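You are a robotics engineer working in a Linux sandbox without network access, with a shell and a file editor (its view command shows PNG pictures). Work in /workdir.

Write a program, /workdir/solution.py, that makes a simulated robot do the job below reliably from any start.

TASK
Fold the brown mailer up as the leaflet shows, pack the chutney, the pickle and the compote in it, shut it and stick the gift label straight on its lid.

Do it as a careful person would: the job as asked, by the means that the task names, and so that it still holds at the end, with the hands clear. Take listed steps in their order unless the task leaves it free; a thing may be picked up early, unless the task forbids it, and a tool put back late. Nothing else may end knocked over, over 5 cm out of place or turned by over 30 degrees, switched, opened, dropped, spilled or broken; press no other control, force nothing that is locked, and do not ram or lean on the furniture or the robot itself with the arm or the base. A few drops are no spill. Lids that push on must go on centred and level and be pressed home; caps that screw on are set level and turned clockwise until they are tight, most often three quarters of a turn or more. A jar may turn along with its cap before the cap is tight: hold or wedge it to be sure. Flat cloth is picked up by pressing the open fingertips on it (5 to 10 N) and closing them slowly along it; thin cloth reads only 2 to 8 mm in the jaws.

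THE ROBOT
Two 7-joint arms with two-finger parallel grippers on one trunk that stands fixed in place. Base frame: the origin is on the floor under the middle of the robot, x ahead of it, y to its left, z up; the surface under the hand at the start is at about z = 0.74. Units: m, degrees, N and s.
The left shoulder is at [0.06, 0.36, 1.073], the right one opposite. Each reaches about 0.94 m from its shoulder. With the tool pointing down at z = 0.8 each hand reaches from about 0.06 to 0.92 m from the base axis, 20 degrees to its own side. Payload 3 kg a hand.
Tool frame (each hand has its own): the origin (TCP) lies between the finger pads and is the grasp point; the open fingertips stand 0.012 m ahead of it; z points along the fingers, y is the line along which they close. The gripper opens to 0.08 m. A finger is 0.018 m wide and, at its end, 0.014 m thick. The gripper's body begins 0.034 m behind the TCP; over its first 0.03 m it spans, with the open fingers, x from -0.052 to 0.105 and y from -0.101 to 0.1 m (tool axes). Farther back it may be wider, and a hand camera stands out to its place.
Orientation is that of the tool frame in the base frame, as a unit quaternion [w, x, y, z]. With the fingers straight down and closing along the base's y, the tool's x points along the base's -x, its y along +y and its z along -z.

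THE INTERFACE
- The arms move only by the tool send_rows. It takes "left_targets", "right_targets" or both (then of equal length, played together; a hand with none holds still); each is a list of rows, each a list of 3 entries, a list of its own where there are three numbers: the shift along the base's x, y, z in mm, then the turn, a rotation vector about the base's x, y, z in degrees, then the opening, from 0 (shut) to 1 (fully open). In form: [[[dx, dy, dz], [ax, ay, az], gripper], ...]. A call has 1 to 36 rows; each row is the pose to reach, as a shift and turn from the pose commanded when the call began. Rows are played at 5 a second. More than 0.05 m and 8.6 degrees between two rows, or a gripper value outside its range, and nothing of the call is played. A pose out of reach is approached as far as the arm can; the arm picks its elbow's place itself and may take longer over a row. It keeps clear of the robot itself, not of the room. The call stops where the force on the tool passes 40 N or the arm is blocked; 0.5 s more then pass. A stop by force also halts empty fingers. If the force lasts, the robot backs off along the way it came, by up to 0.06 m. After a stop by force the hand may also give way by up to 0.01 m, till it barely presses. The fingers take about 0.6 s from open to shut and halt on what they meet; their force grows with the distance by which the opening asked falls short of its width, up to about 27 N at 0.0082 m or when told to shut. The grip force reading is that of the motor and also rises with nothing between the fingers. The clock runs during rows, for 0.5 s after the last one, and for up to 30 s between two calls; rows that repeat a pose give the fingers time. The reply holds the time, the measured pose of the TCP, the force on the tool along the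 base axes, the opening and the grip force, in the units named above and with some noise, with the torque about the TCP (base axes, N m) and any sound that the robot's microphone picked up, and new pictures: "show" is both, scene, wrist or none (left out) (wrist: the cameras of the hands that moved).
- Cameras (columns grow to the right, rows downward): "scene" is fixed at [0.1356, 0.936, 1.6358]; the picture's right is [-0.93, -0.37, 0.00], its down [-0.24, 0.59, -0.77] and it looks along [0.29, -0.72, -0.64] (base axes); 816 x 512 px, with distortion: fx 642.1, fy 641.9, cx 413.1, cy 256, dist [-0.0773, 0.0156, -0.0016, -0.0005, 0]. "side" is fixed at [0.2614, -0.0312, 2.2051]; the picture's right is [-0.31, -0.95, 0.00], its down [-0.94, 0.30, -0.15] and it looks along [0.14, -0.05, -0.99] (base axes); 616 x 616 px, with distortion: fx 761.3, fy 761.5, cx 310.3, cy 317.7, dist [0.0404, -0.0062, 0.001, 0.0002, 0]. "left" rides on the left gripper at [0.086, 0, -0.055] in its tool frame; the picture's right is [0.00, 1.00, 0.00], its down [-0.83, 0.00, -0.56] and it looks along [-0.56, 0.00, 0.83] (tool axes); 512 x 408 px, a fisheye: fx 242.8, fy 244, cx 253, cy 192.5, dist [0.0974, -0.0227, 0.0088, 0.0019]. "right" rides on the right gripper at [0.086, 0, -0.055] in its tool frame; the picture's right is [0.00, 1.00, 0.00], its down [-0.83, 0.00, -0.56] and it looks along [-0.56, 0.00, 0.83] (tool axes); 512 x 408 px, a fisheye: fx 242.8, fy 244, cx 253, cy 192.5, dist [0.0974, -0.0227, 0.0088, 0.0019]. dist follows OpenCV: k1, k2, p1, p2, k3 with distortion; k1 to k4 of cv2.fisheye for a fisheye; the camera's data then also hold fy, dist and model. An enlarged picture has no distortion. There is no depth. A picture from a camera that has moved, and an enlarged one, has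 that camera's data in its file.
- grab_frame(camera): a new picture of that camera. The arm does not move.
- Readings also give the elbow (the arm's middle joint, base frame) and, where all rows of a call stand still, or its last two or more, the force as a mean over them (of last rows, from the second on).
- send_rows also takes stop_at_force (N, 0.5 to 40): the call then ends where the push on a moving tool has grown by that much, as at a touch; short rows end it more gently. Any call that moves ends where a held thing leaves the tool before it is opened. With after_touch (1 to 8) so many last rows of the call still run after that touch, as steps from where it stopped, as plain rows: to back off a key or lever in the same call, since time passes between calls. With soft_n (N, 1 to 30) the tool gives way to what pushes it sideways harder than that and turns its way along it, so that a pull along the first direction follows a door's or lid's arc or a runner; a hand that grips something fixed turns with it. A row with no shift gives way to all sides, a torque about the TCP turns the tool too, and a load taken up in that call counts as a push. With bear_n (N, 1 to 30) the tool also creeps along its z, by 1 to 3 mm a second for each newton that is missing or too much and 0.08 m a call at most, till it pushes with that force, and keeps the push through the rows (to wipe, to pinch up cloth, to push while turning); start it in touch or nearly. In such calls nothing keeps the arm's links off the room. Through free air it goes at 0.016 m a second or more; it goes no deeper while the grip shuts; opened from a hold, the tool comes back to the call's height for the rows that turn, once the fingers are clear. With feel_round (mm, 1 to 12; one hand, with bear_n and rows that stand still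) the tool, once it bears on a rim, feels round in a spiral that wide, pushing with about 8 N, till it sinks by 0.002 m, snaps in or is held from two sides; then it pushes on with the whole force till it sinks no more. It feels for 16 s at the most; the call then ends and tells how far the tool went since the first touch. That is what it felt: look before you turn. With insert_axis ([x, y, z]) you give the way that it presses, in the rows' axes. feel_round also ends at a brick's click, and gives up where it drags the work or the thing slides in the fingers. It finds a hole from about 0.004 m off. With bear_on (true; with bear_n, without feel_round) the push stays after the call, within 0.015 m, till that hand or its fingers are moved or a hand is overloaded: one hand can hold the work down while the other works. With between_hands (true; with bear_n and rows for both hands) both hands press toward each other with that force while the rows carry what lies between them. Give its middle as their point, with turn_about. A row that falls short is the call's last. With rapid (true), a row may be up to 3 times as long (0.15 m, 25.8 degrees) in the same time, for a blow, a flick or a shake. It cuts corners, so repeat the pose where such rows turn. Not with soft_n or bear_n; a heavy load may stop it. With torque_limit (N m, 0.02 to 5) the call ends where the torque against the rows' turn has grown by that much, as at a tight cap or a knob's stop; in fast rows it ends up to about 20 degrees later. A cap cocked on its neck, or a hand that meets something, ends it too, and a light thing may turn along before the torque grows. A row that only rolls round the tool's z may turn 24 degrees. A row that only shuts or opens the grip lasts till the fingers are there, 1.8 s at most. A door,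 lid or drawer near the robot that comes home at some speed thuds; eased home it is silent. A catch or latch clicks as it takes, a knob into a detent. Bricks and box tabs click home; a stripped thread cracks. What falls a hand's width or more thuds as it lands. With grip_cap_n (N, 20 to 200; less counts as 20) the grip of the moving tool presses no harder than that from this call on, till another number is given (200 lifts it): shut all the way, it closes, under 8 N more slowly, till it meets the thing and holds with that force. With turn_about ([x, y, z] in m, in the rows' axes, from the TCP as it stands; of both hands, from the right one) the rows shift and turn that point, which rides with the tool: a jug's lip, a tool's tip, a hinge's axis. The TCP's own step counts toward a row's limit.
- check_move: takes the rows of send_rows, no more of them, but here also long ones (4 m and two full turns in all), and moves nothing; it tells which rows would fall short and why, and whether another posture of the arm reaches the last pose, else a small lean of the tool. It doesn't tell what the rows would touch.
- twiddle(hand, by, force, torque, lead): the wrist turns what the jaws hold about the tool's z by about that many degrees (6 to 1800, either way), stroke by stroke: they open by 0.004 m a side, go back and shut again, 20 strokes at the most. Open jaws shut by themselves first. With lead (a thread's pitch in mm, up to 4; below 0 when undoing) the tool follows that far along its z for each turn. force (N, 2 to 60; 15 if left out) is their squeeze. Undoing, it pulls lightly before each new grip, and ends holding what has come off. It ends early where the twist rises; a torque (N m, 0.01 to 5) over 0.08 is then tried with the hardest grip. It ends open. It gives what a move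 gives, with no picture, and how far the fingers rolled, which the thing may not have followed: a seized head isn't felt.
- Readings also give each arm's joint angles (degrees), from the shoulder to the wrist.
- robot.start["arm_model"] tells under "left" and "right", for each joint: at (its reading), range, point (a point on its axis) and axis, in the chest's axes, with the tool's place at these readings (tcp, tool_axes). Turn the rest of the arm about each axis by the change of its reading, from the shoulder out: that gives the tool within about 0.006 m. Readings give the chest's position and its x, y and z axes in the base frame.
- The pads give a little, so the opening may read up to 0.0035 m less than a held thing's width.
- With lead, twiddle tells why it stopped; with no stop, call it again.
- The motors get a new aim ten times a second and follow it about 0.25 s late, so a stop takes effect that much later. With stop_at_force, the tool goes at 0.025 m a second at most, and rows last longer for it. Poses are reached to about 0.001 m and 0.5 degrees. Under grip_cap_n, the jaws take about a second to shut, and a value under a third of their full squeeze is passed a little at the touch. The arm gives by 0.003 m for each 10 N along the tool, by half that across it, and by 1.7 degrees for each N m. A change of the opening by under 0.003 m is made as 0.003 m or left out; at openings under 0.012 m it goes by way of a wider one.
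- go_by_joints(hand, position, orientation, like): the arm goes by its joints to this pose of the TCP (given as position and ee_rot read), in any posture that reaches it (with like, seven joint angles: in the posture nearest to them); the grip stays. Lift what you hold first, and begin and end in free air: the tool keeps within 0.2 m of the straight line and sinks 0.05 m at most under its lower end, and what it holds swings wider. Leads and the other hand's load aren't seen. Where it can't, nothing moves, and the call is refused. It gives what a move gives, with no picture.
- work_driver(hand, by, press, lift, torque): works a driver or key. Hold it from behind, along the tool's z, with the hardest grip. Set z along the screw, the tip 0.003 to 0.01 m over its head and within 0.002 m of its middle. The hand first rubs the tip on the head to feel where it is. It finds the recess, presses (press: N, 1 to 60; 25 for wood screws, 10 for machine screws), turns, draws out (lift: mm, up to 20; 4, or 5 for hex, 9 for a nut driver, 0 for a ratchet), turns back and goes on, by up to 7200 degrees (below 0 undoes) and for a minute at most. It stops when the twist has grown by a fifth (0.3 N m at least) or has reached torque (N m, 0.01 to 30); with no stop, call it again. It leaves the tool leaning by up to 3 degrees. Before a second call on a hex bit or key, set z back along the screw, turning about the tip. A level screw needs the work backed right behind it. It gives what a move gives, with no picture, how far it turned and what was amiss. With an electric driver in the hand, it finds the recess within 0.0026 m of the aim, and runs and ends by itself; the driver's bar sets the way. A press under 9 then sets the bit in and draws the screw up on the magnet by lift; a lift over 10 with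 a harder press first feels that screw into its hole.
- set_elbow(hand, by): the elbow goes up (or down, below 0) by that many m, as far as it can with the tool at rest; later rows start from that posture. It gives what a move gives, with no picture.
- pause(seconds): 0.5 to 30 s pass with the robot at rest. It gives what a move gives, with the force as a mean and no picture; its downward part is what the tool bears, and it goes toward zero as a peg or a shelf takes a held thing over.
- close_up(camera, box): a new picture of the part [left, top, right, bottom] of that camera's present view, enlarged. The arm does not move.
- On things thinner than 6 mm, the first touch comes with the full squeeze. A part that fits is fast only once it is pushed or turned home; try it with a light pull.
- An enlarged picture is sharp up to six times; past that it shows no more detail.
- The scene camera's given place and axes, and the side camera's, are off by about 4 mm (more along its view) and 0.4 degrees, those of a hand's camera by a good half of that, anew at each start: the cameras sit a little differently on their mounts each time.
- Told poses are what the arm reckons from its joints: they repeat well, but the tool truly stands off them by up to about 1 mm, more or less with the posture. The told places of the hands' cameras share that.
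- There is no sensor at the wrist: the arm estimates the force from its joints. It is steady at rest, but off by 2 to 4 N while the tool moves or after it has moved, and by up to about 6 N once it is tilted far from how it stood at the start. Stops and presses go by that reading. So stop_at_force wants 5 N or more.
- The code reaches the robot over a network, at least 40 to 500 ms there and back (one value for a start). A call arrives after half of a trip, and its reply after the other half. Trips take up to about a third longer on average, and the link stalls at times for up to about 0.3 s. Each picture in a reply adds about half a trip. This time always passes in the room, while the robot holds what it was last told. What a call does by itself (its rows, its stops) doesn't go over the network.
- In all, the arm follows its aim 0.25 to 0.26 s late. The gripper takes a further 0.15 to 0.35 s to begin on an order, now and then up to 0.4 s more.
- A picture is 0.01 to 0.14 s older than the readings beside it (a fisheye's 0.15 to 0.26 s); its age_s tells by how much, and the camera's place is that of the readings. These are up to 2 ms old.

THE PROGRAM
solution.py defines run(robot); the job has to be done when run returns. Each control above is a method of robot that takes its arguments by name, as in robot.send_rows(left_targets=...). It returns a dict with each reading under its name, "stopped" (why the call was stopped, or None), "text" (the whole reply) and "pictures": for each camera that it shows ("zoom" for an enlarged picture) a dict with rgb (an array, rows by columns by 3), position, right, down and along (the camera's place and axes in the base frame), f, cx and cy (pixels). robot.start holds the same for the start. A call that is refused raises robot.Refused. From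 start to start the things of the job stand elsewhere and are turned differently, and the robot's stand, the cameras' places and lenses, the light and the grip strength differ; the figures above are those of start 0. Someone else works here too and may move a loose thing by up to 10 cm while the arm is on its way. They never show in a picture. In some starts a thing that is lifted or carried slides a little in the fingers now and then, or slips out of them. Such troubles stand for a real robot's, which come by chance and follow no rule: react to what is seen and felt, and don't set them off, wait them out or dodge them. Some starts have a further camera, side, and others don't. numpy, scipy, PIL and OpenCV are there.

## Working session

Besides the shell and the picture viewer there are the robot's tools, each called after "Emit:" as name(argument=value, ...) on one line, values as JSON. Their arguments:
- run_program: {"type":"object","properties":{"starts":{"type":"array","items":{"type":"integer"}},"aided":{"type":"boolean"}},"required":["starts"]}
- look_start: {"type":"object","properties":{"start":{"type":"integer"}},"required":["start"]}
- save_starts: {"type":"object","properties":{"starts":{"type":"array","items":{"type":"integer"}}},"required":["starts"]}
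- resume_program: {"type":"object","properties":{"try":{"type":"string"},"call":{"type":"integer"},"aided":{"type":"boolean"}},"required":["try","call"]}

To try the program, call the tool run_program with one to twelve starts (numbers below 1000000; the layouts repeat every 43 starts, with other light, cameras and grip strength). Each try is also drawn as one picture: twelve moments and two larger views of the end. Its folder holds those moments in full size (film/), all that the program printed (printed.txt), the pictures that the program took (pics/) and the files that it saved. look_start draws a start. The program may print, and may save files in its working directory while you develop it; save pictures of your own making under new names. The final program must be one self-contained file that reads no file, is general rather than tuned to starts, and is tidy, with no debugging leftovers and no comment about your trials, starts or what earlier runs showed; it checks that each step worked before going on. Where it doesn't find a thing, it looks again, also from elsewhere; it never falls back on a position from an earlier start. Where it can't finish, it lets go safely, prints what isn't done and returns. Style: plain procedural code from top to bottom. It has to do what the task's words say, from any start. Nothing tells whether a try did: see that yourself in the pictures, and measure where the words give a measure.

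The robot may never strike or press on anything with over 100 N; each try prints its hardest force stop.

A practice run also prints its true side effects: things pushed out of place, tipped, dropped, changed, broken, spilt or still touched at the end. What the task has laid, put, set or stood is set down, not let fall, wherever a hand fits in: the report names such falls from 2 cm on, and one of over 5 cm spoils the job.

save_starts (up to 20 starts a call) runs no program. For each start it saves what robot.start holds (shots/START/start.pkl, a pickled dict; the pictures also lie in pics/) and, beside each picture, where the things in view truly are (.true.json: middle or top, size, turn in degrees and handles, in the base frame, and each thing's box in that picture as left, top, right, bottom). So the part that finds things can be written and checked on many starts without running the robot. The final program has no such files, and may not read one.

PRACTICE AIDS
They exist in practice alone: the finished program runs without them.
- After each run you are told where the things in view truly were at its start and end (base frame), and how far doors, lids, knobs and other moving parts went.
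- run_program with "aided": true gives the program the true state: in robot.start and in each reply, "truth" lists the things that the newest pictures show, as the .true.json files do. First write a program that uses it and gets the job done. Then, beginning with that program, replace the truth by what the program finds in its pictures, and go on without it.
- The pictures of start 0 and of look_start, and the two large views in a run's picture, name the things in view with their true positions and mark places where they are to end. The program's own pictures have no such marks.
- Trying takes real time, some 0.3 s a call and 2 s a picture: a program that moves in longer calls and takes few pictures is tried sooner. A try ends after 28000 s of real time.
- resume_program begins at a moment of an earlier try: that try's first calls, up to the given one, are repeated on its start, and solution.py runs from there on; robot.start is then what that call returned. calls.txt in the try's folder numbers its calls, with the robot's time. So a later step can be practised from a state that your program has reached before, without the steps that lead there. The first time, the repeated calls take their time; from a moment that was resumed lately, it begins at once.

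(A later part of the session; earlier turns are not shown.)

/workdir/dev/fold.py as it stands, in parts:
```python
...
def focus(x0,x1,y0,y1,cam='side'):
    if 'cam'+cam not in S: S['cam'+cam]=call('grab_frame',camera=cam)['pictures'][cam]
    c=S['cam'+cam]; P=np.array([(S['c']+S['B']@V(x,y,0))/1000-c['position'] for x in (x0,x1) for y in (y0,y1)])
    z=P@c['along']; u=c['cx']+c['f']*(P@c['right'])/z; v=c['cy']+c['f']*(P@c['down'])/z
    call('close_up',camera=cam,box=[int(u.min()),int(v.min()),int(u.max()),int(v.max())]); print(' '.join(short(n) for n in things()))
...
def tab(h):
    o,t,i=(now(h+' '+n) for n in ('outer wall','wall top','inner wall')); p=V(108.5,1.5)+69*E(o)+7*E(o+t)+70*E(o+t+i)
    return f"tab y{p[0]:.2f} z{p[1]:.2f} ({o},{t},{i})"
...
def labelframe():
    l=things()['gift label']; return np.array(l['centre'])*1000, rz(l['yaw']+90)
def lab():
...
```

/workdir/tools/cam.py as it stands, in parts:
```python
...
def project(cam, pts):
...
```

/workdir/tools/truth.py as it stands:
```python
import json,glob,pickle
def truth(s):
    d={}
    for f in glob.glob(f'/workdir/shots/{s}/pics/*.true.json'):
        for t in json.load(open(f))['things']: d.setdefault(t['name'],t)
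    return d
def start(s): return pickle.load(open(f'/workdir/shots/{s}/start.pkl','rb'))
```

View /workdir/view/ortho_all.png

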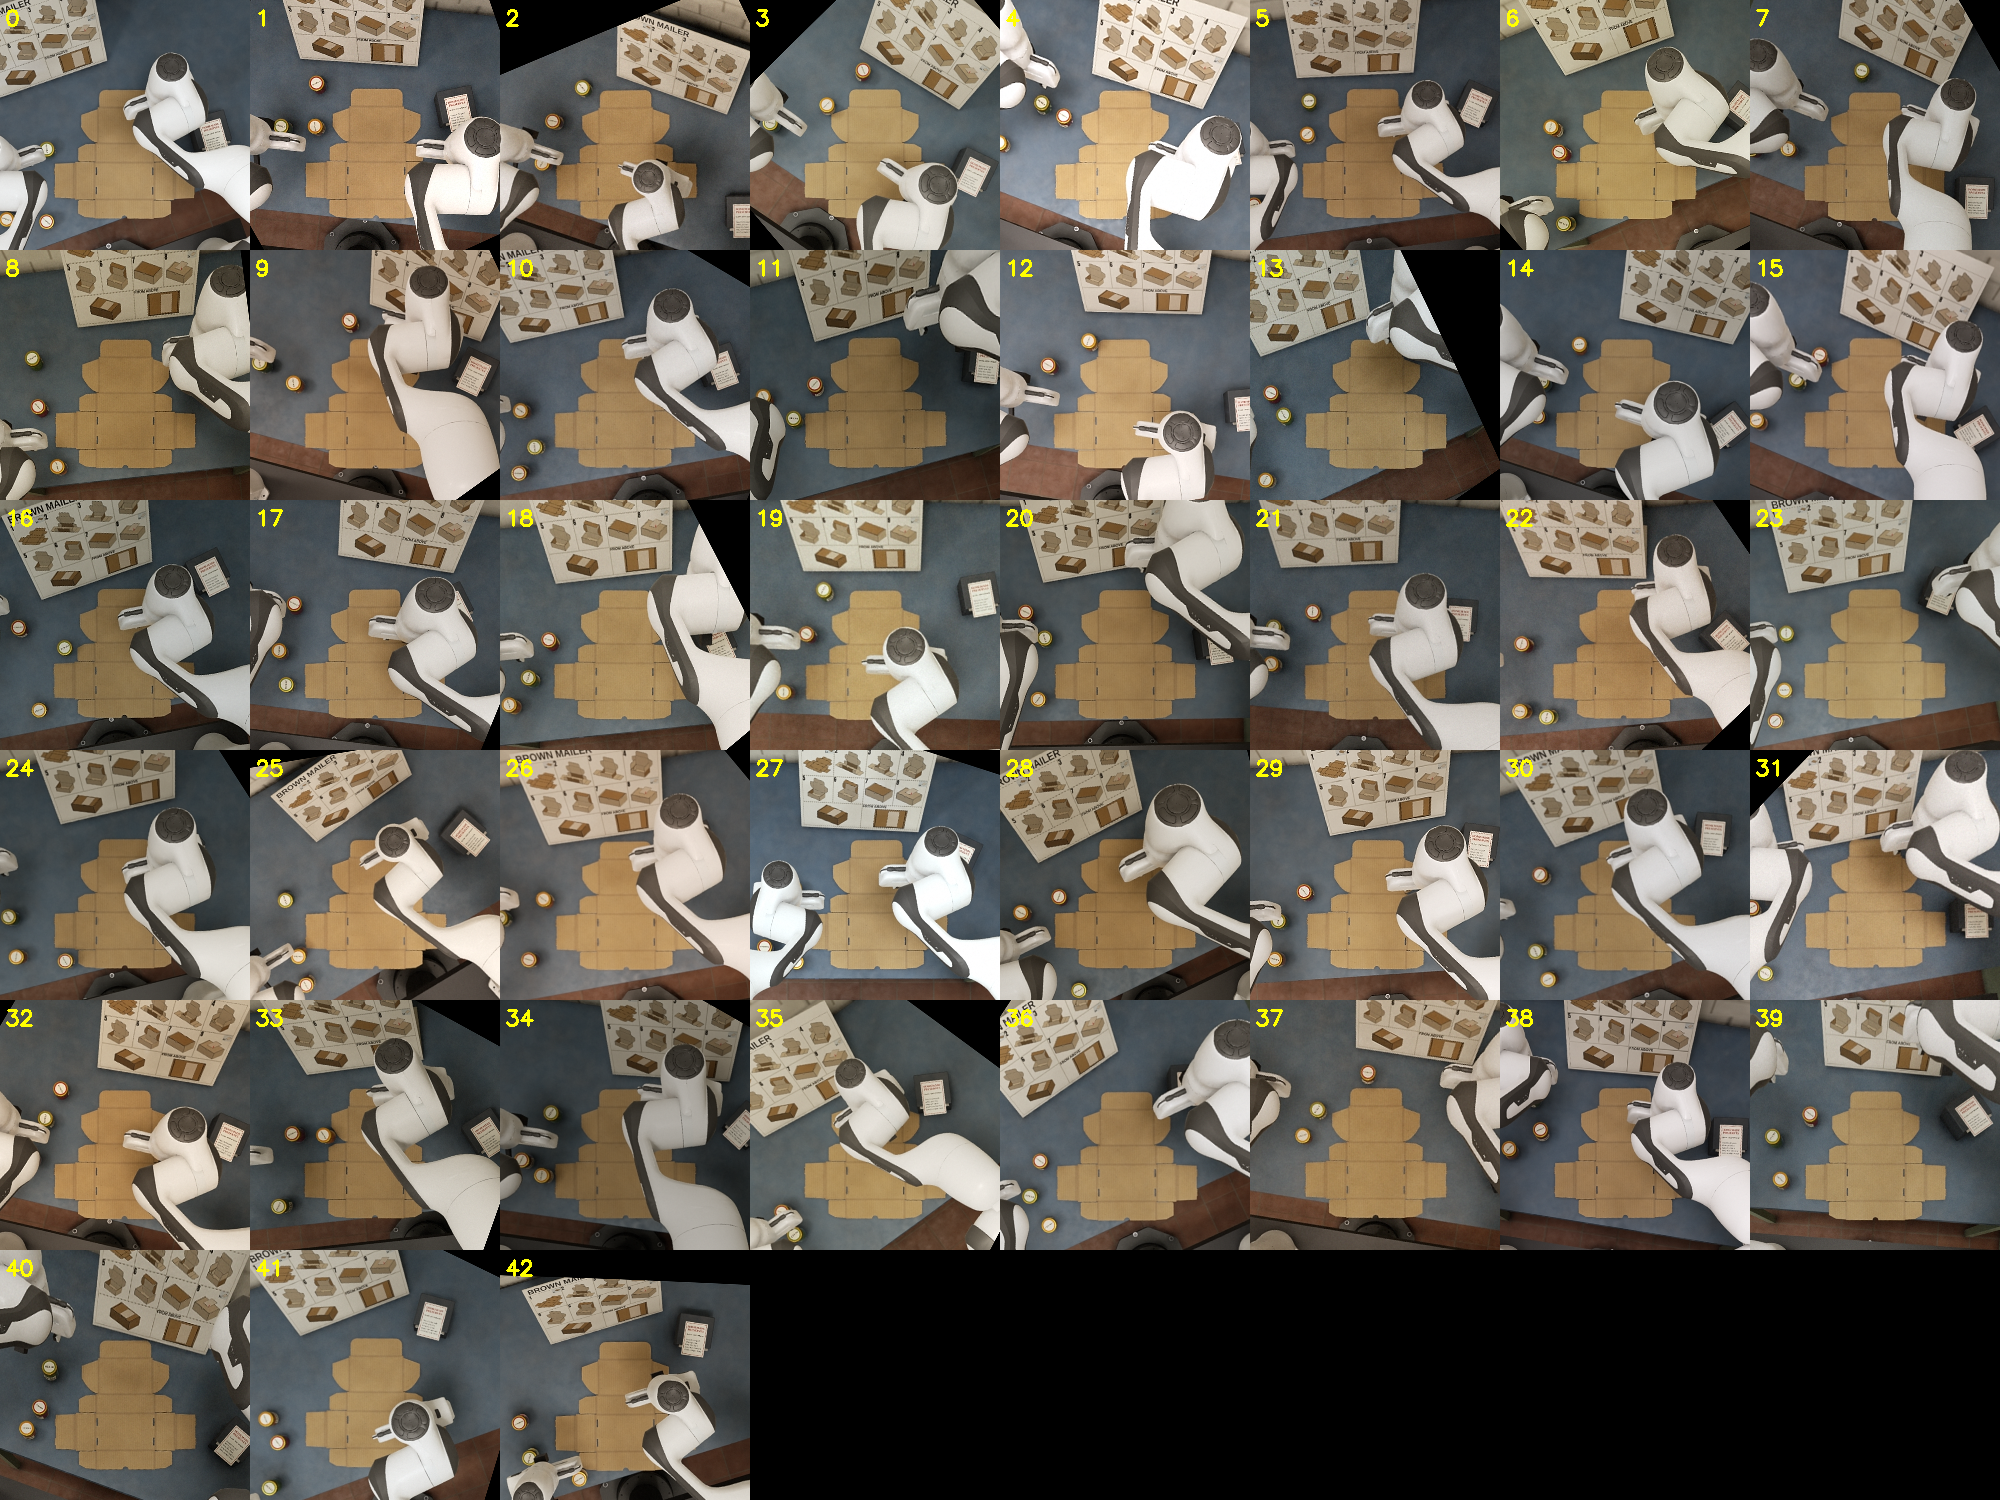

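```bash
cd /workdir; cat > /tmp/col.py <<'EOF'
import sys; sys.path.insert(0,'/workdir/tools')
from truth import *; from cam import *
import numpy as np, cv2
out=[]
for s in range(0,46):
    st=start(s); t=truth(s); m=t['brown mailer']; a=np.radians(m['yaw']+90); c=np.array(m['centre'][:2])
    row=f'{s:2d} '
    for h in ('left','right'):
        cam=st['pictures'][h]; im=cv2.GaussianBlur(cam['rgb'].astype(np.float32),(0,0),1)+4
        c1=np.log(im[...,0]/im[...,2]); c2=np.log(im[...,1]**2/im[...,0]/im[...,2])
        g=np.array([(x,y) for x in np.linspace(.08,.3,12) for y in np.linspace(-.08,.08,9)])
        P=np.c_[c[0]+g[:,0]*np.cos(a)-g[:,1]*np.sin(a),c[1]+g[:,0]*np.sin(a)+g[:,1]*np.cos(a),np.full(len(g),.743)]
        uv=project(cam,P).round().astype(int); ok=(uv[:,0]>=0)&(uv[:,0]<512)&(uv[:,1]>=0)&(uv[:,1]<260); u,v=uv[ok].T
        top=c1[:260]; lo=top<np.percentile(top,25)
        row+=f"| card {np.median(c1[v,u]):5.2f} {np.median(c2[v,u]):5.2f} {np.median(im[v,u,1]):3.0f} tab {np.median(top[lo]):5.2f} {np.median(c2[:260][lo]):5.2f} {np.median(im[:260,:,1][lo]):3.0f} hand {np.median(c1[385:400,200:300]):5.2f}"
    print(row)
    if s in (0,4,8,11,16,20,31,39,6,27,33,37): out.append(st['pictures']['left' if s%2 else 'right']['rgb'][...,::-1])
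cv2.imwrite('/workdir/view/m.png',np.vstack([np.hstack(out[i:i+4]) for i in range(0,12,4)]))
EOF
python3 /tmp/col.py 2>/dev/null
```

```text
 0 | card  0.68  0.18 104 tab -0.18  0.03  83 hand  0.17| card  0.67  0.22 101 tab -0.19  0.08  70 hand  0.15
 1 | card  0.57  0.16 136 tab -0.26  0.02  88 hand  0.09| card  0.62  0.17 110 tab -0.22  0.04  63 hand  0.11
 2 | card  0.71  0.20 139 tab -0.06  0.04  88 hand  0.24| card  0.72  0.21 130 tab -0.07  0.06  73 hand  0.27
 3 | card  0.56  0.23 166 tab -0.15  0.09 116 hand  0.14| card  0.54  0.20 195 tab -0.15  0.06 120 hand  0.20
 4 | card  0.54  0.18 179 tab -0.14  0.02 117 hand  0.16| card  0.53  0.22 157 tab -0.12  0.06 108 hand  0.15
 5 | card  0.63  0.17 155 tab -0.19  0.02 107 hand  0.14| card  0.72  0.17 113 tab -0.13  0.02  69 hand  0.21
 6 | card  0.57  0.25 134 tab -0.09  0.08  93 hand  0.19| card  0.59  0.24 164 tab -0.07  0.09  94 hand  0.24
 7 | card  0.66  0.18 136 tab -0.13  0.02  90 hand  0.21| card  0.71  0.17 117 tab -0.09  0.02  65 hand  0.22
 8 | card  0.72  0.28 138 tab -0.03  0.11  87 hand  0.26| card  0.70  0.24 141 tab -0.11  0.10  80 hand  0.22
 9 | card  0.75  0.19 122 tab -0.06  0.02  88 hand  0.25| card  0.70  0.18 124 tab -0.10  0.02  74 hand  0.24
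10 | card  0.64  0.15 105 tab -0.17  0.00  74 hand  0.16| card  0.65  0.17 102 tab -0.19  0.03  55 hand  0.18
11 | card  0.60  0.24 103 tab -0.26  0.10  69 hand  0.10| card  0.60  0.23 139 tab -0.26  0.11  76 hand  0.09
12 | card  0.52  0.18 135 tab -0.23  0.03  92 hand  0.07| card  0.55  0.18 158 tab -0.17  0.03  99 hand  0.10
13 | card  0.67  0.23 106 tab -0.19  0.08  79 hand  0.14| card  0.67  0.24 105 tab -0.22  0.10  72 hand  0.12
14 | card  0.50  0.16 144 tab -0.28  0.04  90 hand  0.04| card  0.52  0.16 133 tab -0.27  0.03  79 hand  0.09
15 | card  0.60  0.16 136 tab -0.16  0.01  92 hand  0.14| card  0.57  0.15 136 tab -0.21  0.01  75 hand  0.09
16 | card  0.62  0.28 107 tab -0.26  0.14  69 hand  0.08| card  0.64  0.23 119 tab -0.23  0.10  73 hand  0.12
17 | card  0.66  0.17 120 tab -0.14  0.02  83 hand  0.21| card  0.68  0.18 131 tab -0.13  0.03  82 hand  0.27
18 | card  0.59  0.21 163 tab -0.12  0.07 111 hand  0.19| card  0.57  0.23 150 tab -0.16  0.08  95 hand  0.14
19 | card  0.69  0.21 172 tab  0.00  0.03 113 hand  0.26| card  0.55  0.23 169 tab -0.09  0.06 108 hand  0.23
20 | card  0.66  0.20 126 tab -0.14  0.05  82 hand  0.19| card  0.66  0.22 124 tab -0.17  0.09  69 hand  0.19
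21 | card  0.63  0.25 139 tab -0.15  0.10  94 hand  0.21| card  0.58  0.20 128 tab -0.22  0.06  79 hand  0.18
22 | card  0.72  0.20 119 tab -0.08  0.03  91 hand  0.22| card  0.69  0.20 140 tab -0.10  0.05  86 hand  0.24
23 | card  0.63  0.22 124 tab -0.14  0.05  80 hand  0.17| card  0.62  0.20 133 tab -0.14  0.04  79 hand  0.14
24 | card  0.64  0.22 115 tab -0.22  0.08  78 hand  0.14| card  0.56  0.20 141 tab -0.26  0.07  88 hand  0.07
25 | card  0.65  0.18 118 tab -0.17  0.03  78 hand  0.12| card  0.69  0.16 109 tab -0.15  0.01  66 hand  0.23
26 | card  0.62  0.18 147 tab -0.09  0.00 102 hand  0.18| card  0.65  0.21 156 tab -0.06  0.04  92 hand  0.29
27 | card  0.69  0.15 113 tab -0.15 -0.00  82 hand  0.18| card  0.57  0.19 110 tab -0.26  0.05  67 hand  0.09
28 | card  0.87  0.27  89 tab -0.04  0.07  63 hand  0.27| card  0.81  0.28  88 tab -0.11  0.10  60 hand  0.23
29 | card  0.66  0.20 153 tab -0.10  0.04 106 hand  0.20| card  0.61  0.20 138 tab -0.17  0.05  85 hand  0.13
30 | card  0.70  0.21 107 tab -0.16  0.05  72 hand  0.17| card  0.73  0.21 109 tab -0.12  0.07  70 hand  0.23
31 | card  0.58  0.18 113 tab -0.21  0.02  87 hand  0.10| card  0.60  0.16 133 tab -0.16  0.01  88 hand  0.17
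32 | card  0.68  0.23 125 tab -0.11  0.06  84 hand  0.22| card  0.75  0.17 122 tab -0.06 -0.00  75 hand  0.26
33 | card  0.62  0.20 137 tab -0.18  0.07  85 hand  0.16| card  0.77  0.17 118 tab -0.06  0.04  60 hand  0.34
34 | card  0.56  0.20 149 tab -0.22  0.07  96 hand  0.12| card  0.62  0.20 141 tab -0.19  0.07  84 hand  0.16
35 | card  0.70  0.25 114 tab -0.13  0.07 103 hand  0.17| card  0.70  0.27 115 tab -0.15  0.10  95 hand  0.15
36 | card  0.74  0.24 116 tab -0.08  0.08  84 hand  0.24| card  0.63  0.21 121 tab -0.20  0.07  77 hand  0.11
37 | card  0.65  0.22 166 tab -0.06  0.05 104 hand  0.23| card  0.56  0.23 148 tab -0.17  0.06  90 hand  0.14
38 | card  0.64  0.16 103 tab -0.21  0.01  65 hand  0.13| card  0.65  0.15 105 tab -0.20  0.01  57 hand  0.17
39 | card  0.59  0.21 141 tab -0.17  0.06  95 hand  0.14| card  0.54  0.20 150 tab -0.23  0.08  83 hand  0.10
40 | card  0.72  0.21 120 tab -0.10  0.06  79 hand  0.22| card  0.54  0.22 129 tab -0.29  0.10  73 hand  0.04
41 | card  0.68  0.18 142 tab -0.08  0.02 103 hand  0.22| card  0.62  0.22  97 tab -0.18  0.06  62 hand  0.16
42 | card  0.69  0.18 108 tab -0.15  0.02  83 hand  0.17| card  0.73  0.20 101 tab -0.13  0.04  58 hand  0.23
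43 | card  0.56  0.19 157 tab -0.20  0.06 106 hand  0.16| card  0.49  0.21 145 tab -0.30  0.09  91 hand  0.09
44 | card  0.66  0.20 121 tab -0.15  0.05  81 hand  0.19| card  0.60  0.21 138 tab -0.19  0.07  83 hand  0.12
45 | card  0.67  0.22 140 tab -0.09  0.06  88 hand  0.22| card  0.67  0.24 142 tab -0.10  0.10  79 hand  0.28
```

View /workdir/view/m.png

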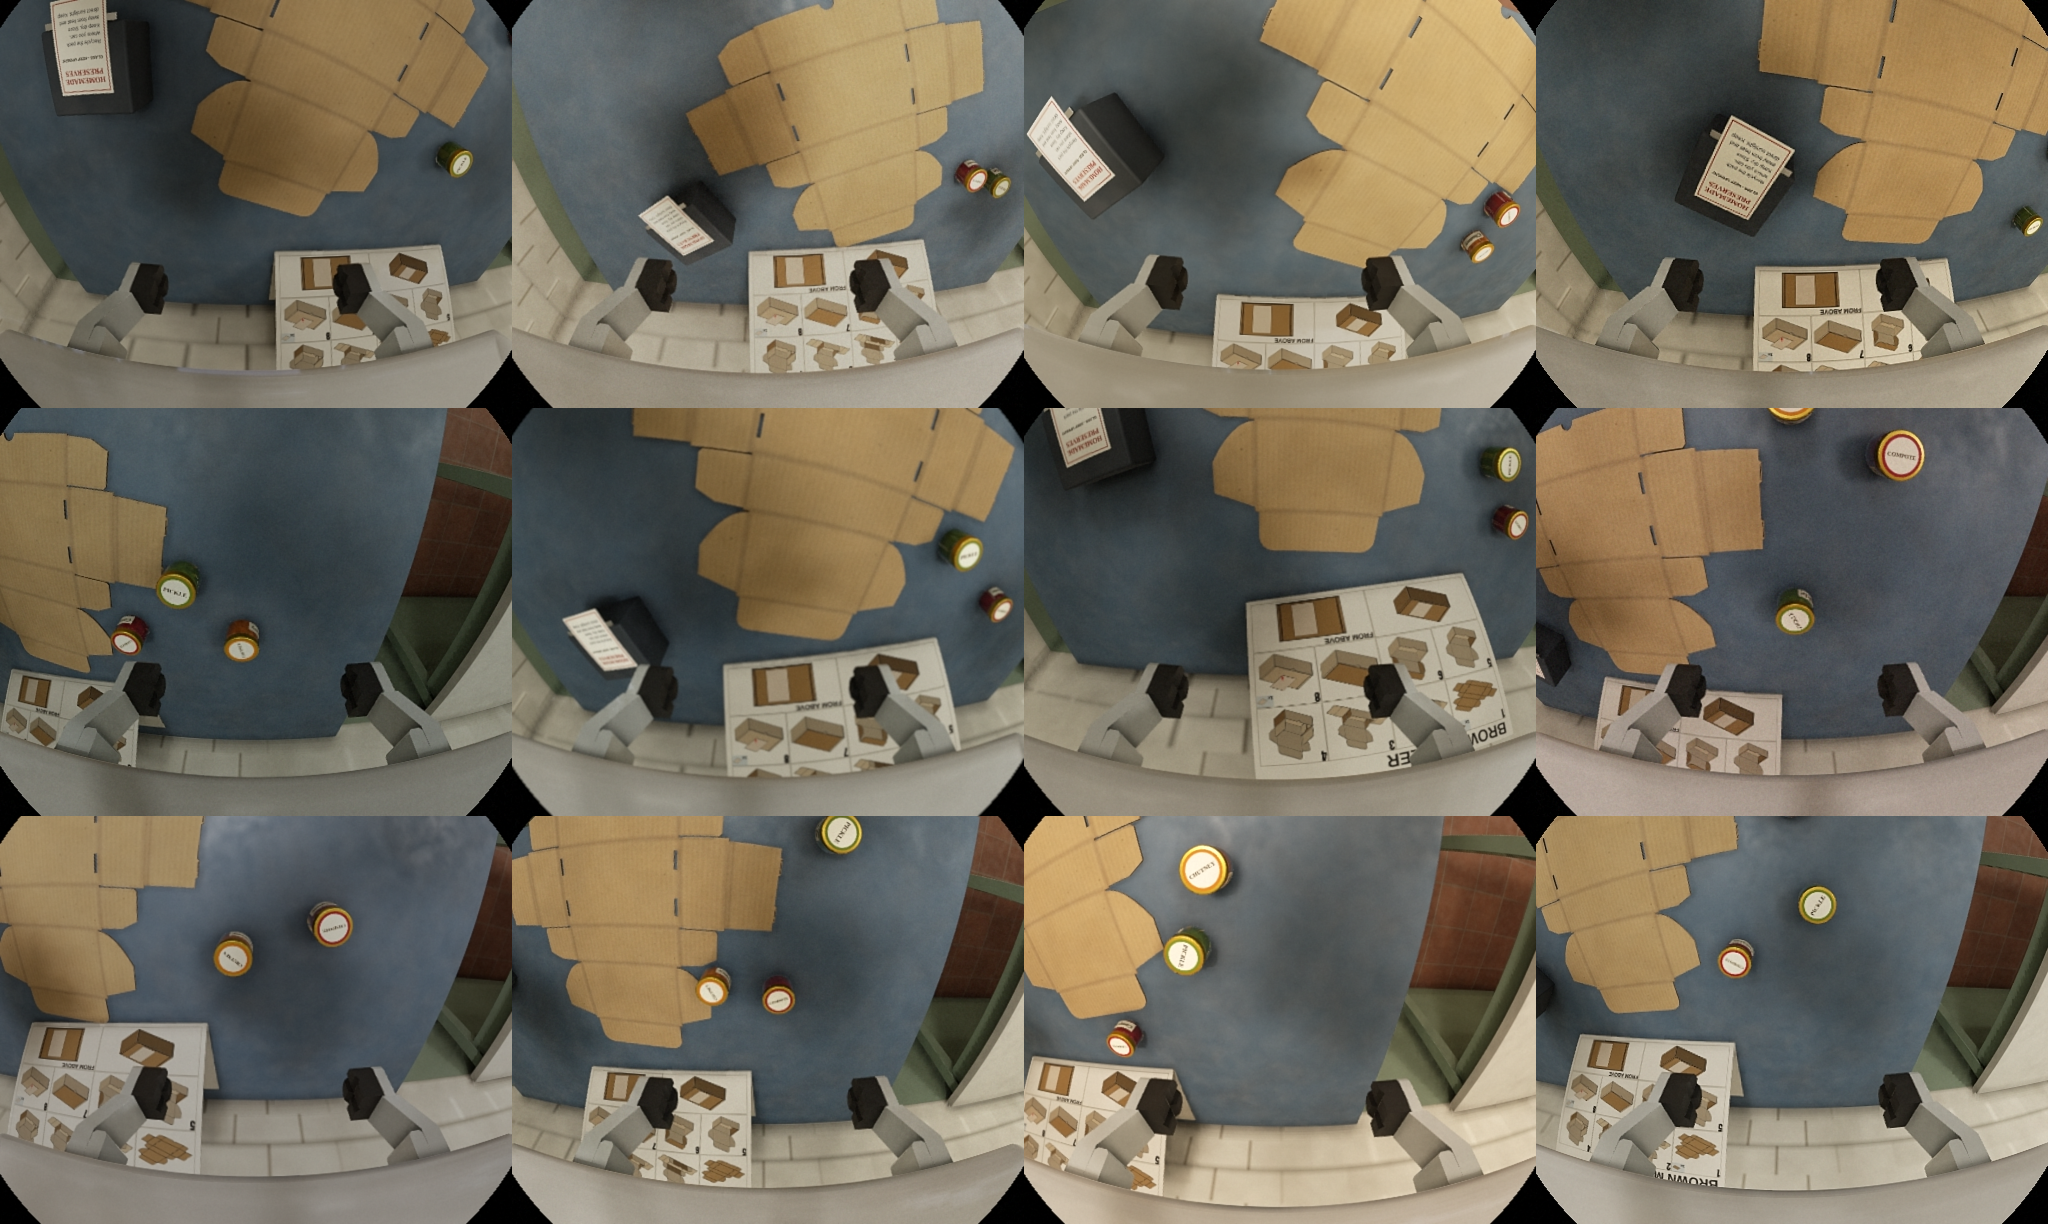

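```bash
cd /workdir; cat > /tmp/map.py <<'EOF'
import sys; sys.path.insert(0,'/workdir/tools')
from truth import *; from cam import *
import numpy as np, cv2
out=[]
xs=np.arange(1.15,0.15,-0.005); ys=np.arange(0.8,-0.7,-0.005)
X,Y=np.meshgrid(xs,ys,indexing='ij'); P=np.stack([X,Y,np.full_like(X,.74)],-1)
for s in range(43):
    st=start(s); t=truth(s); tab=np.zeros(X.shape,bool); card=tab.copy()
    for h,cam in st['pictures'].items():
        im=cv2.GaussianBlur(cam['rgb'].astype(np.float32),(0,0),1)+4; c1=np.log(im[...,0]/im[...,2])
        lo=np.percentile(c1,10); uv=project(cam,P).astype(np.float32)
        m=cv2.remap(c1,uv[...,0],uv[...,1],cv2.INTER_LINEAR,borderValue=lo+0.3); front=(P-cam['position'])@cam['along']>0.02
        tab|=(m<lo+0.14)&front
    o=np.zeros(X.shape+(3,),np.uint8); o[tab]=(120,80,40)
    px=lambda x,y:(int((0.8-y)/0.005),int((1.15-x)/0.005))
    for x in (0.35,0.5,0.8): cv2.line(o,px(x,.8),px(x,-.7),(90,90,90),1)
    for y in (0,0.2): cv2.line(o,px(1.15,y),px(.15,y),(90,90,90),1)
    for n in ('chutney','pickle','compote'):
        if n in t: cv2.circle(o,px(*t[n]['centre'][:2]),5,(0,255,255),-1)
    l=t['gift label']; a=np.radians(l['yaw']+90); R=np.array([[np.cos(a),-np.sin(a)],[np.sin(a),np.cos(a)]])
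    cv2.fillPoly(o,[np.array([px(*(l['centre'][:2]+R@p)) for p in ((.085,.06),(.085,-.06),(-.033,-.06),(-.033,.06))])],(255,255,255))
    out.append(cv2.putText(o,str(s),(5,20),0,0.7,(0,255,255),2))
out+=[out[0]*0]*(48-43)
cv2.imwrite('/workdir/view/m.png',np.vstack([np.hstack(out[i:i+6]) for i in range(0,48,6)]))
EOF
python3 /tmp/map.py
```

```text
Traceback (most recent call last):
  File "/tmp/map.py", line 12, in <module>
    m=cv2.remap(c1,uv[...,0],uv[...,1],cv2.INTER_LINEAR,borderValue=lo+0.3); front=(P-cam['position'])@cam['along']>0.02
cv2.error: OpenCV(4.12.0) :-1: error: (-5:Bad argument) in function 'remap'
> Overload resolution failed:
>  - Scalar value for argument 'borderValue' is not numeric
>  - Scalar value for argument 'borderValue' is not numeric
```

View /workdir/view/m.png

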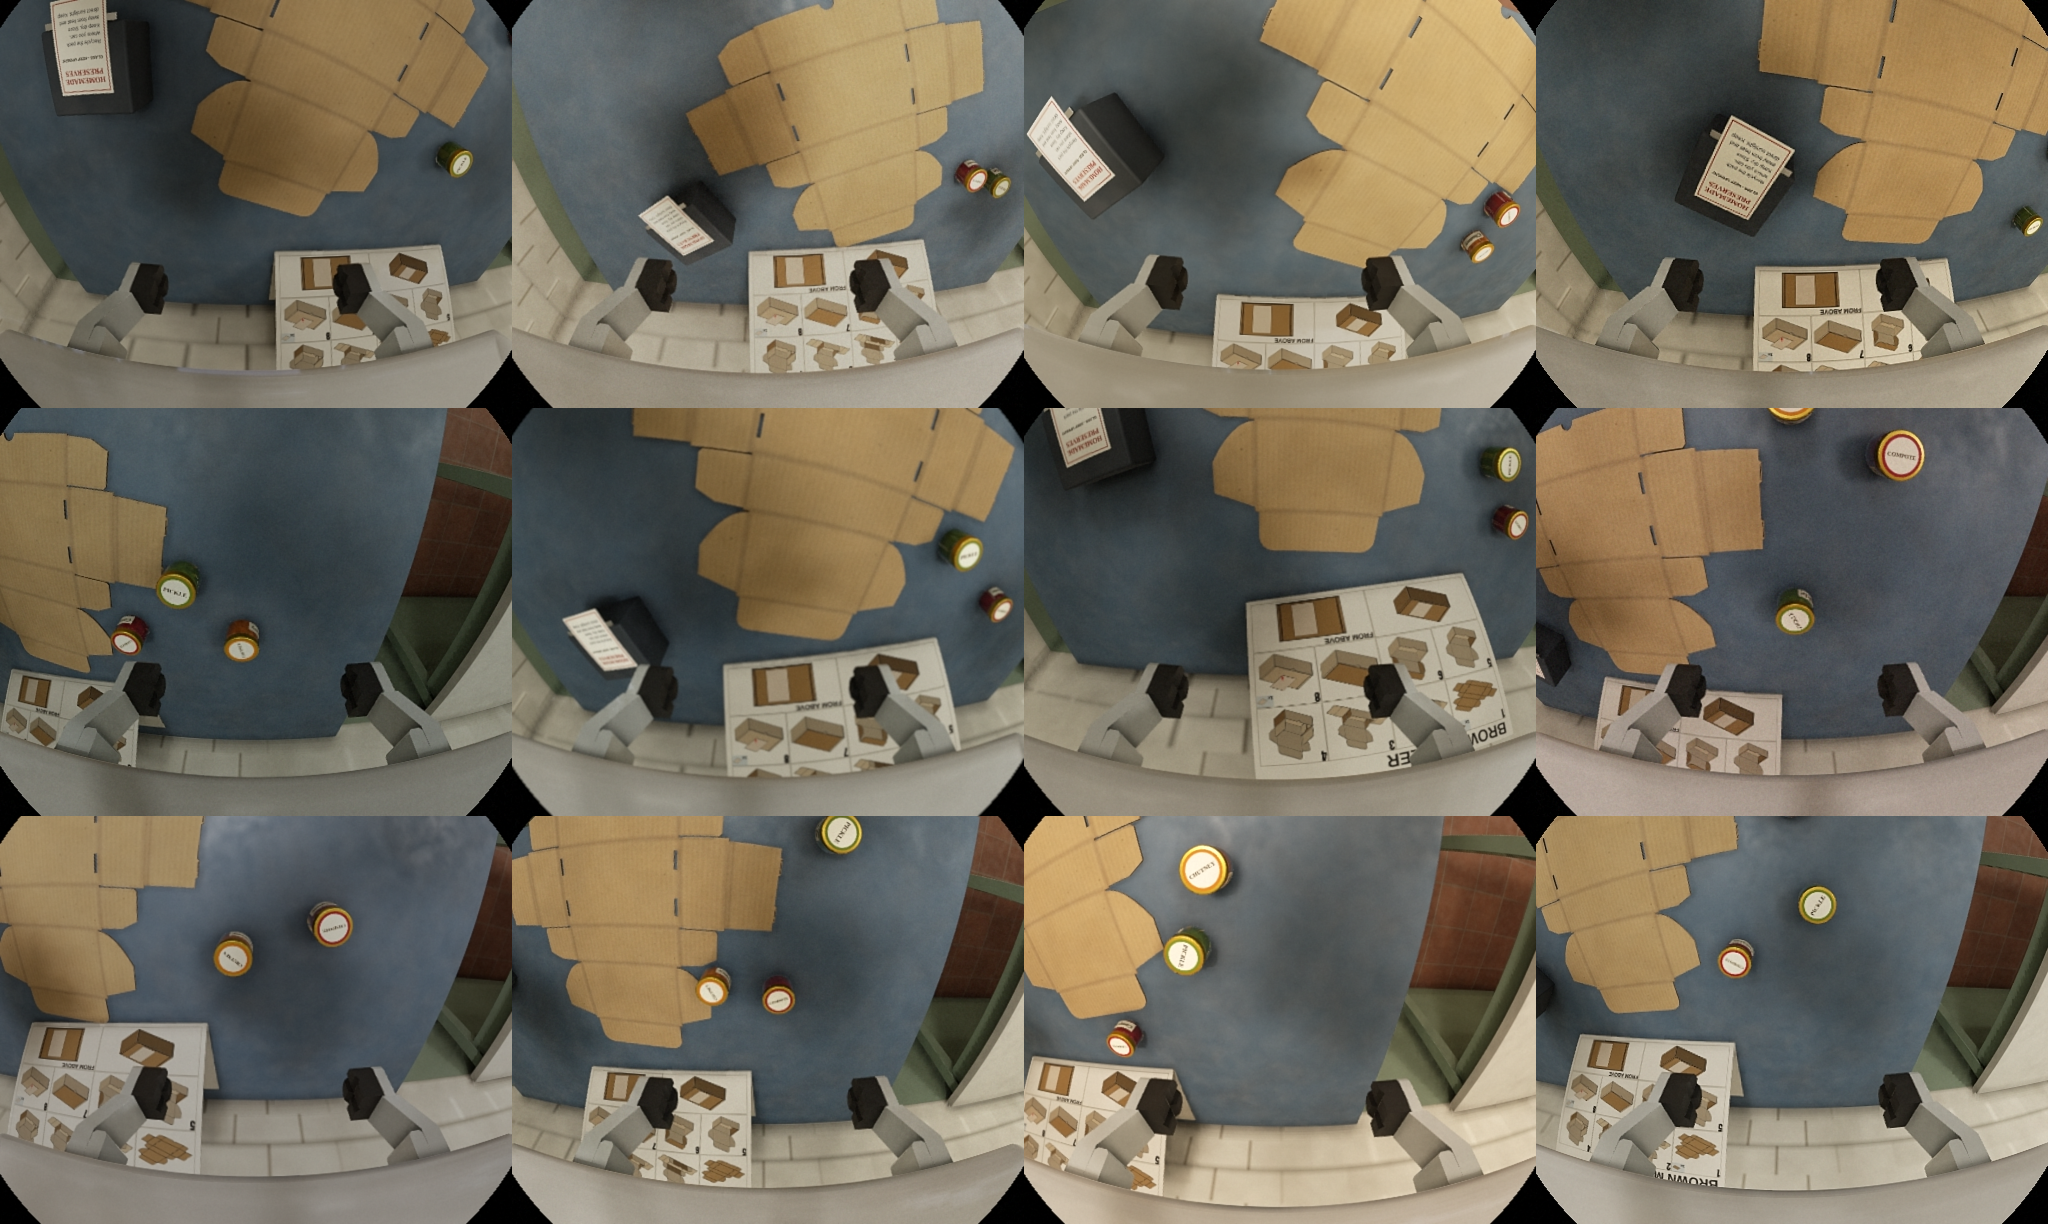

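```bash
cd /workdir; ls; nproc; free -g
```

```text
__pycache__
dev
mk.sh
pics
runs
shots
solution.py
start0
tools
view
2
               total        used        free      shared  buff/cache   available
Mem:               3           0           3           0           0           3
Swap:              0           0           0
```

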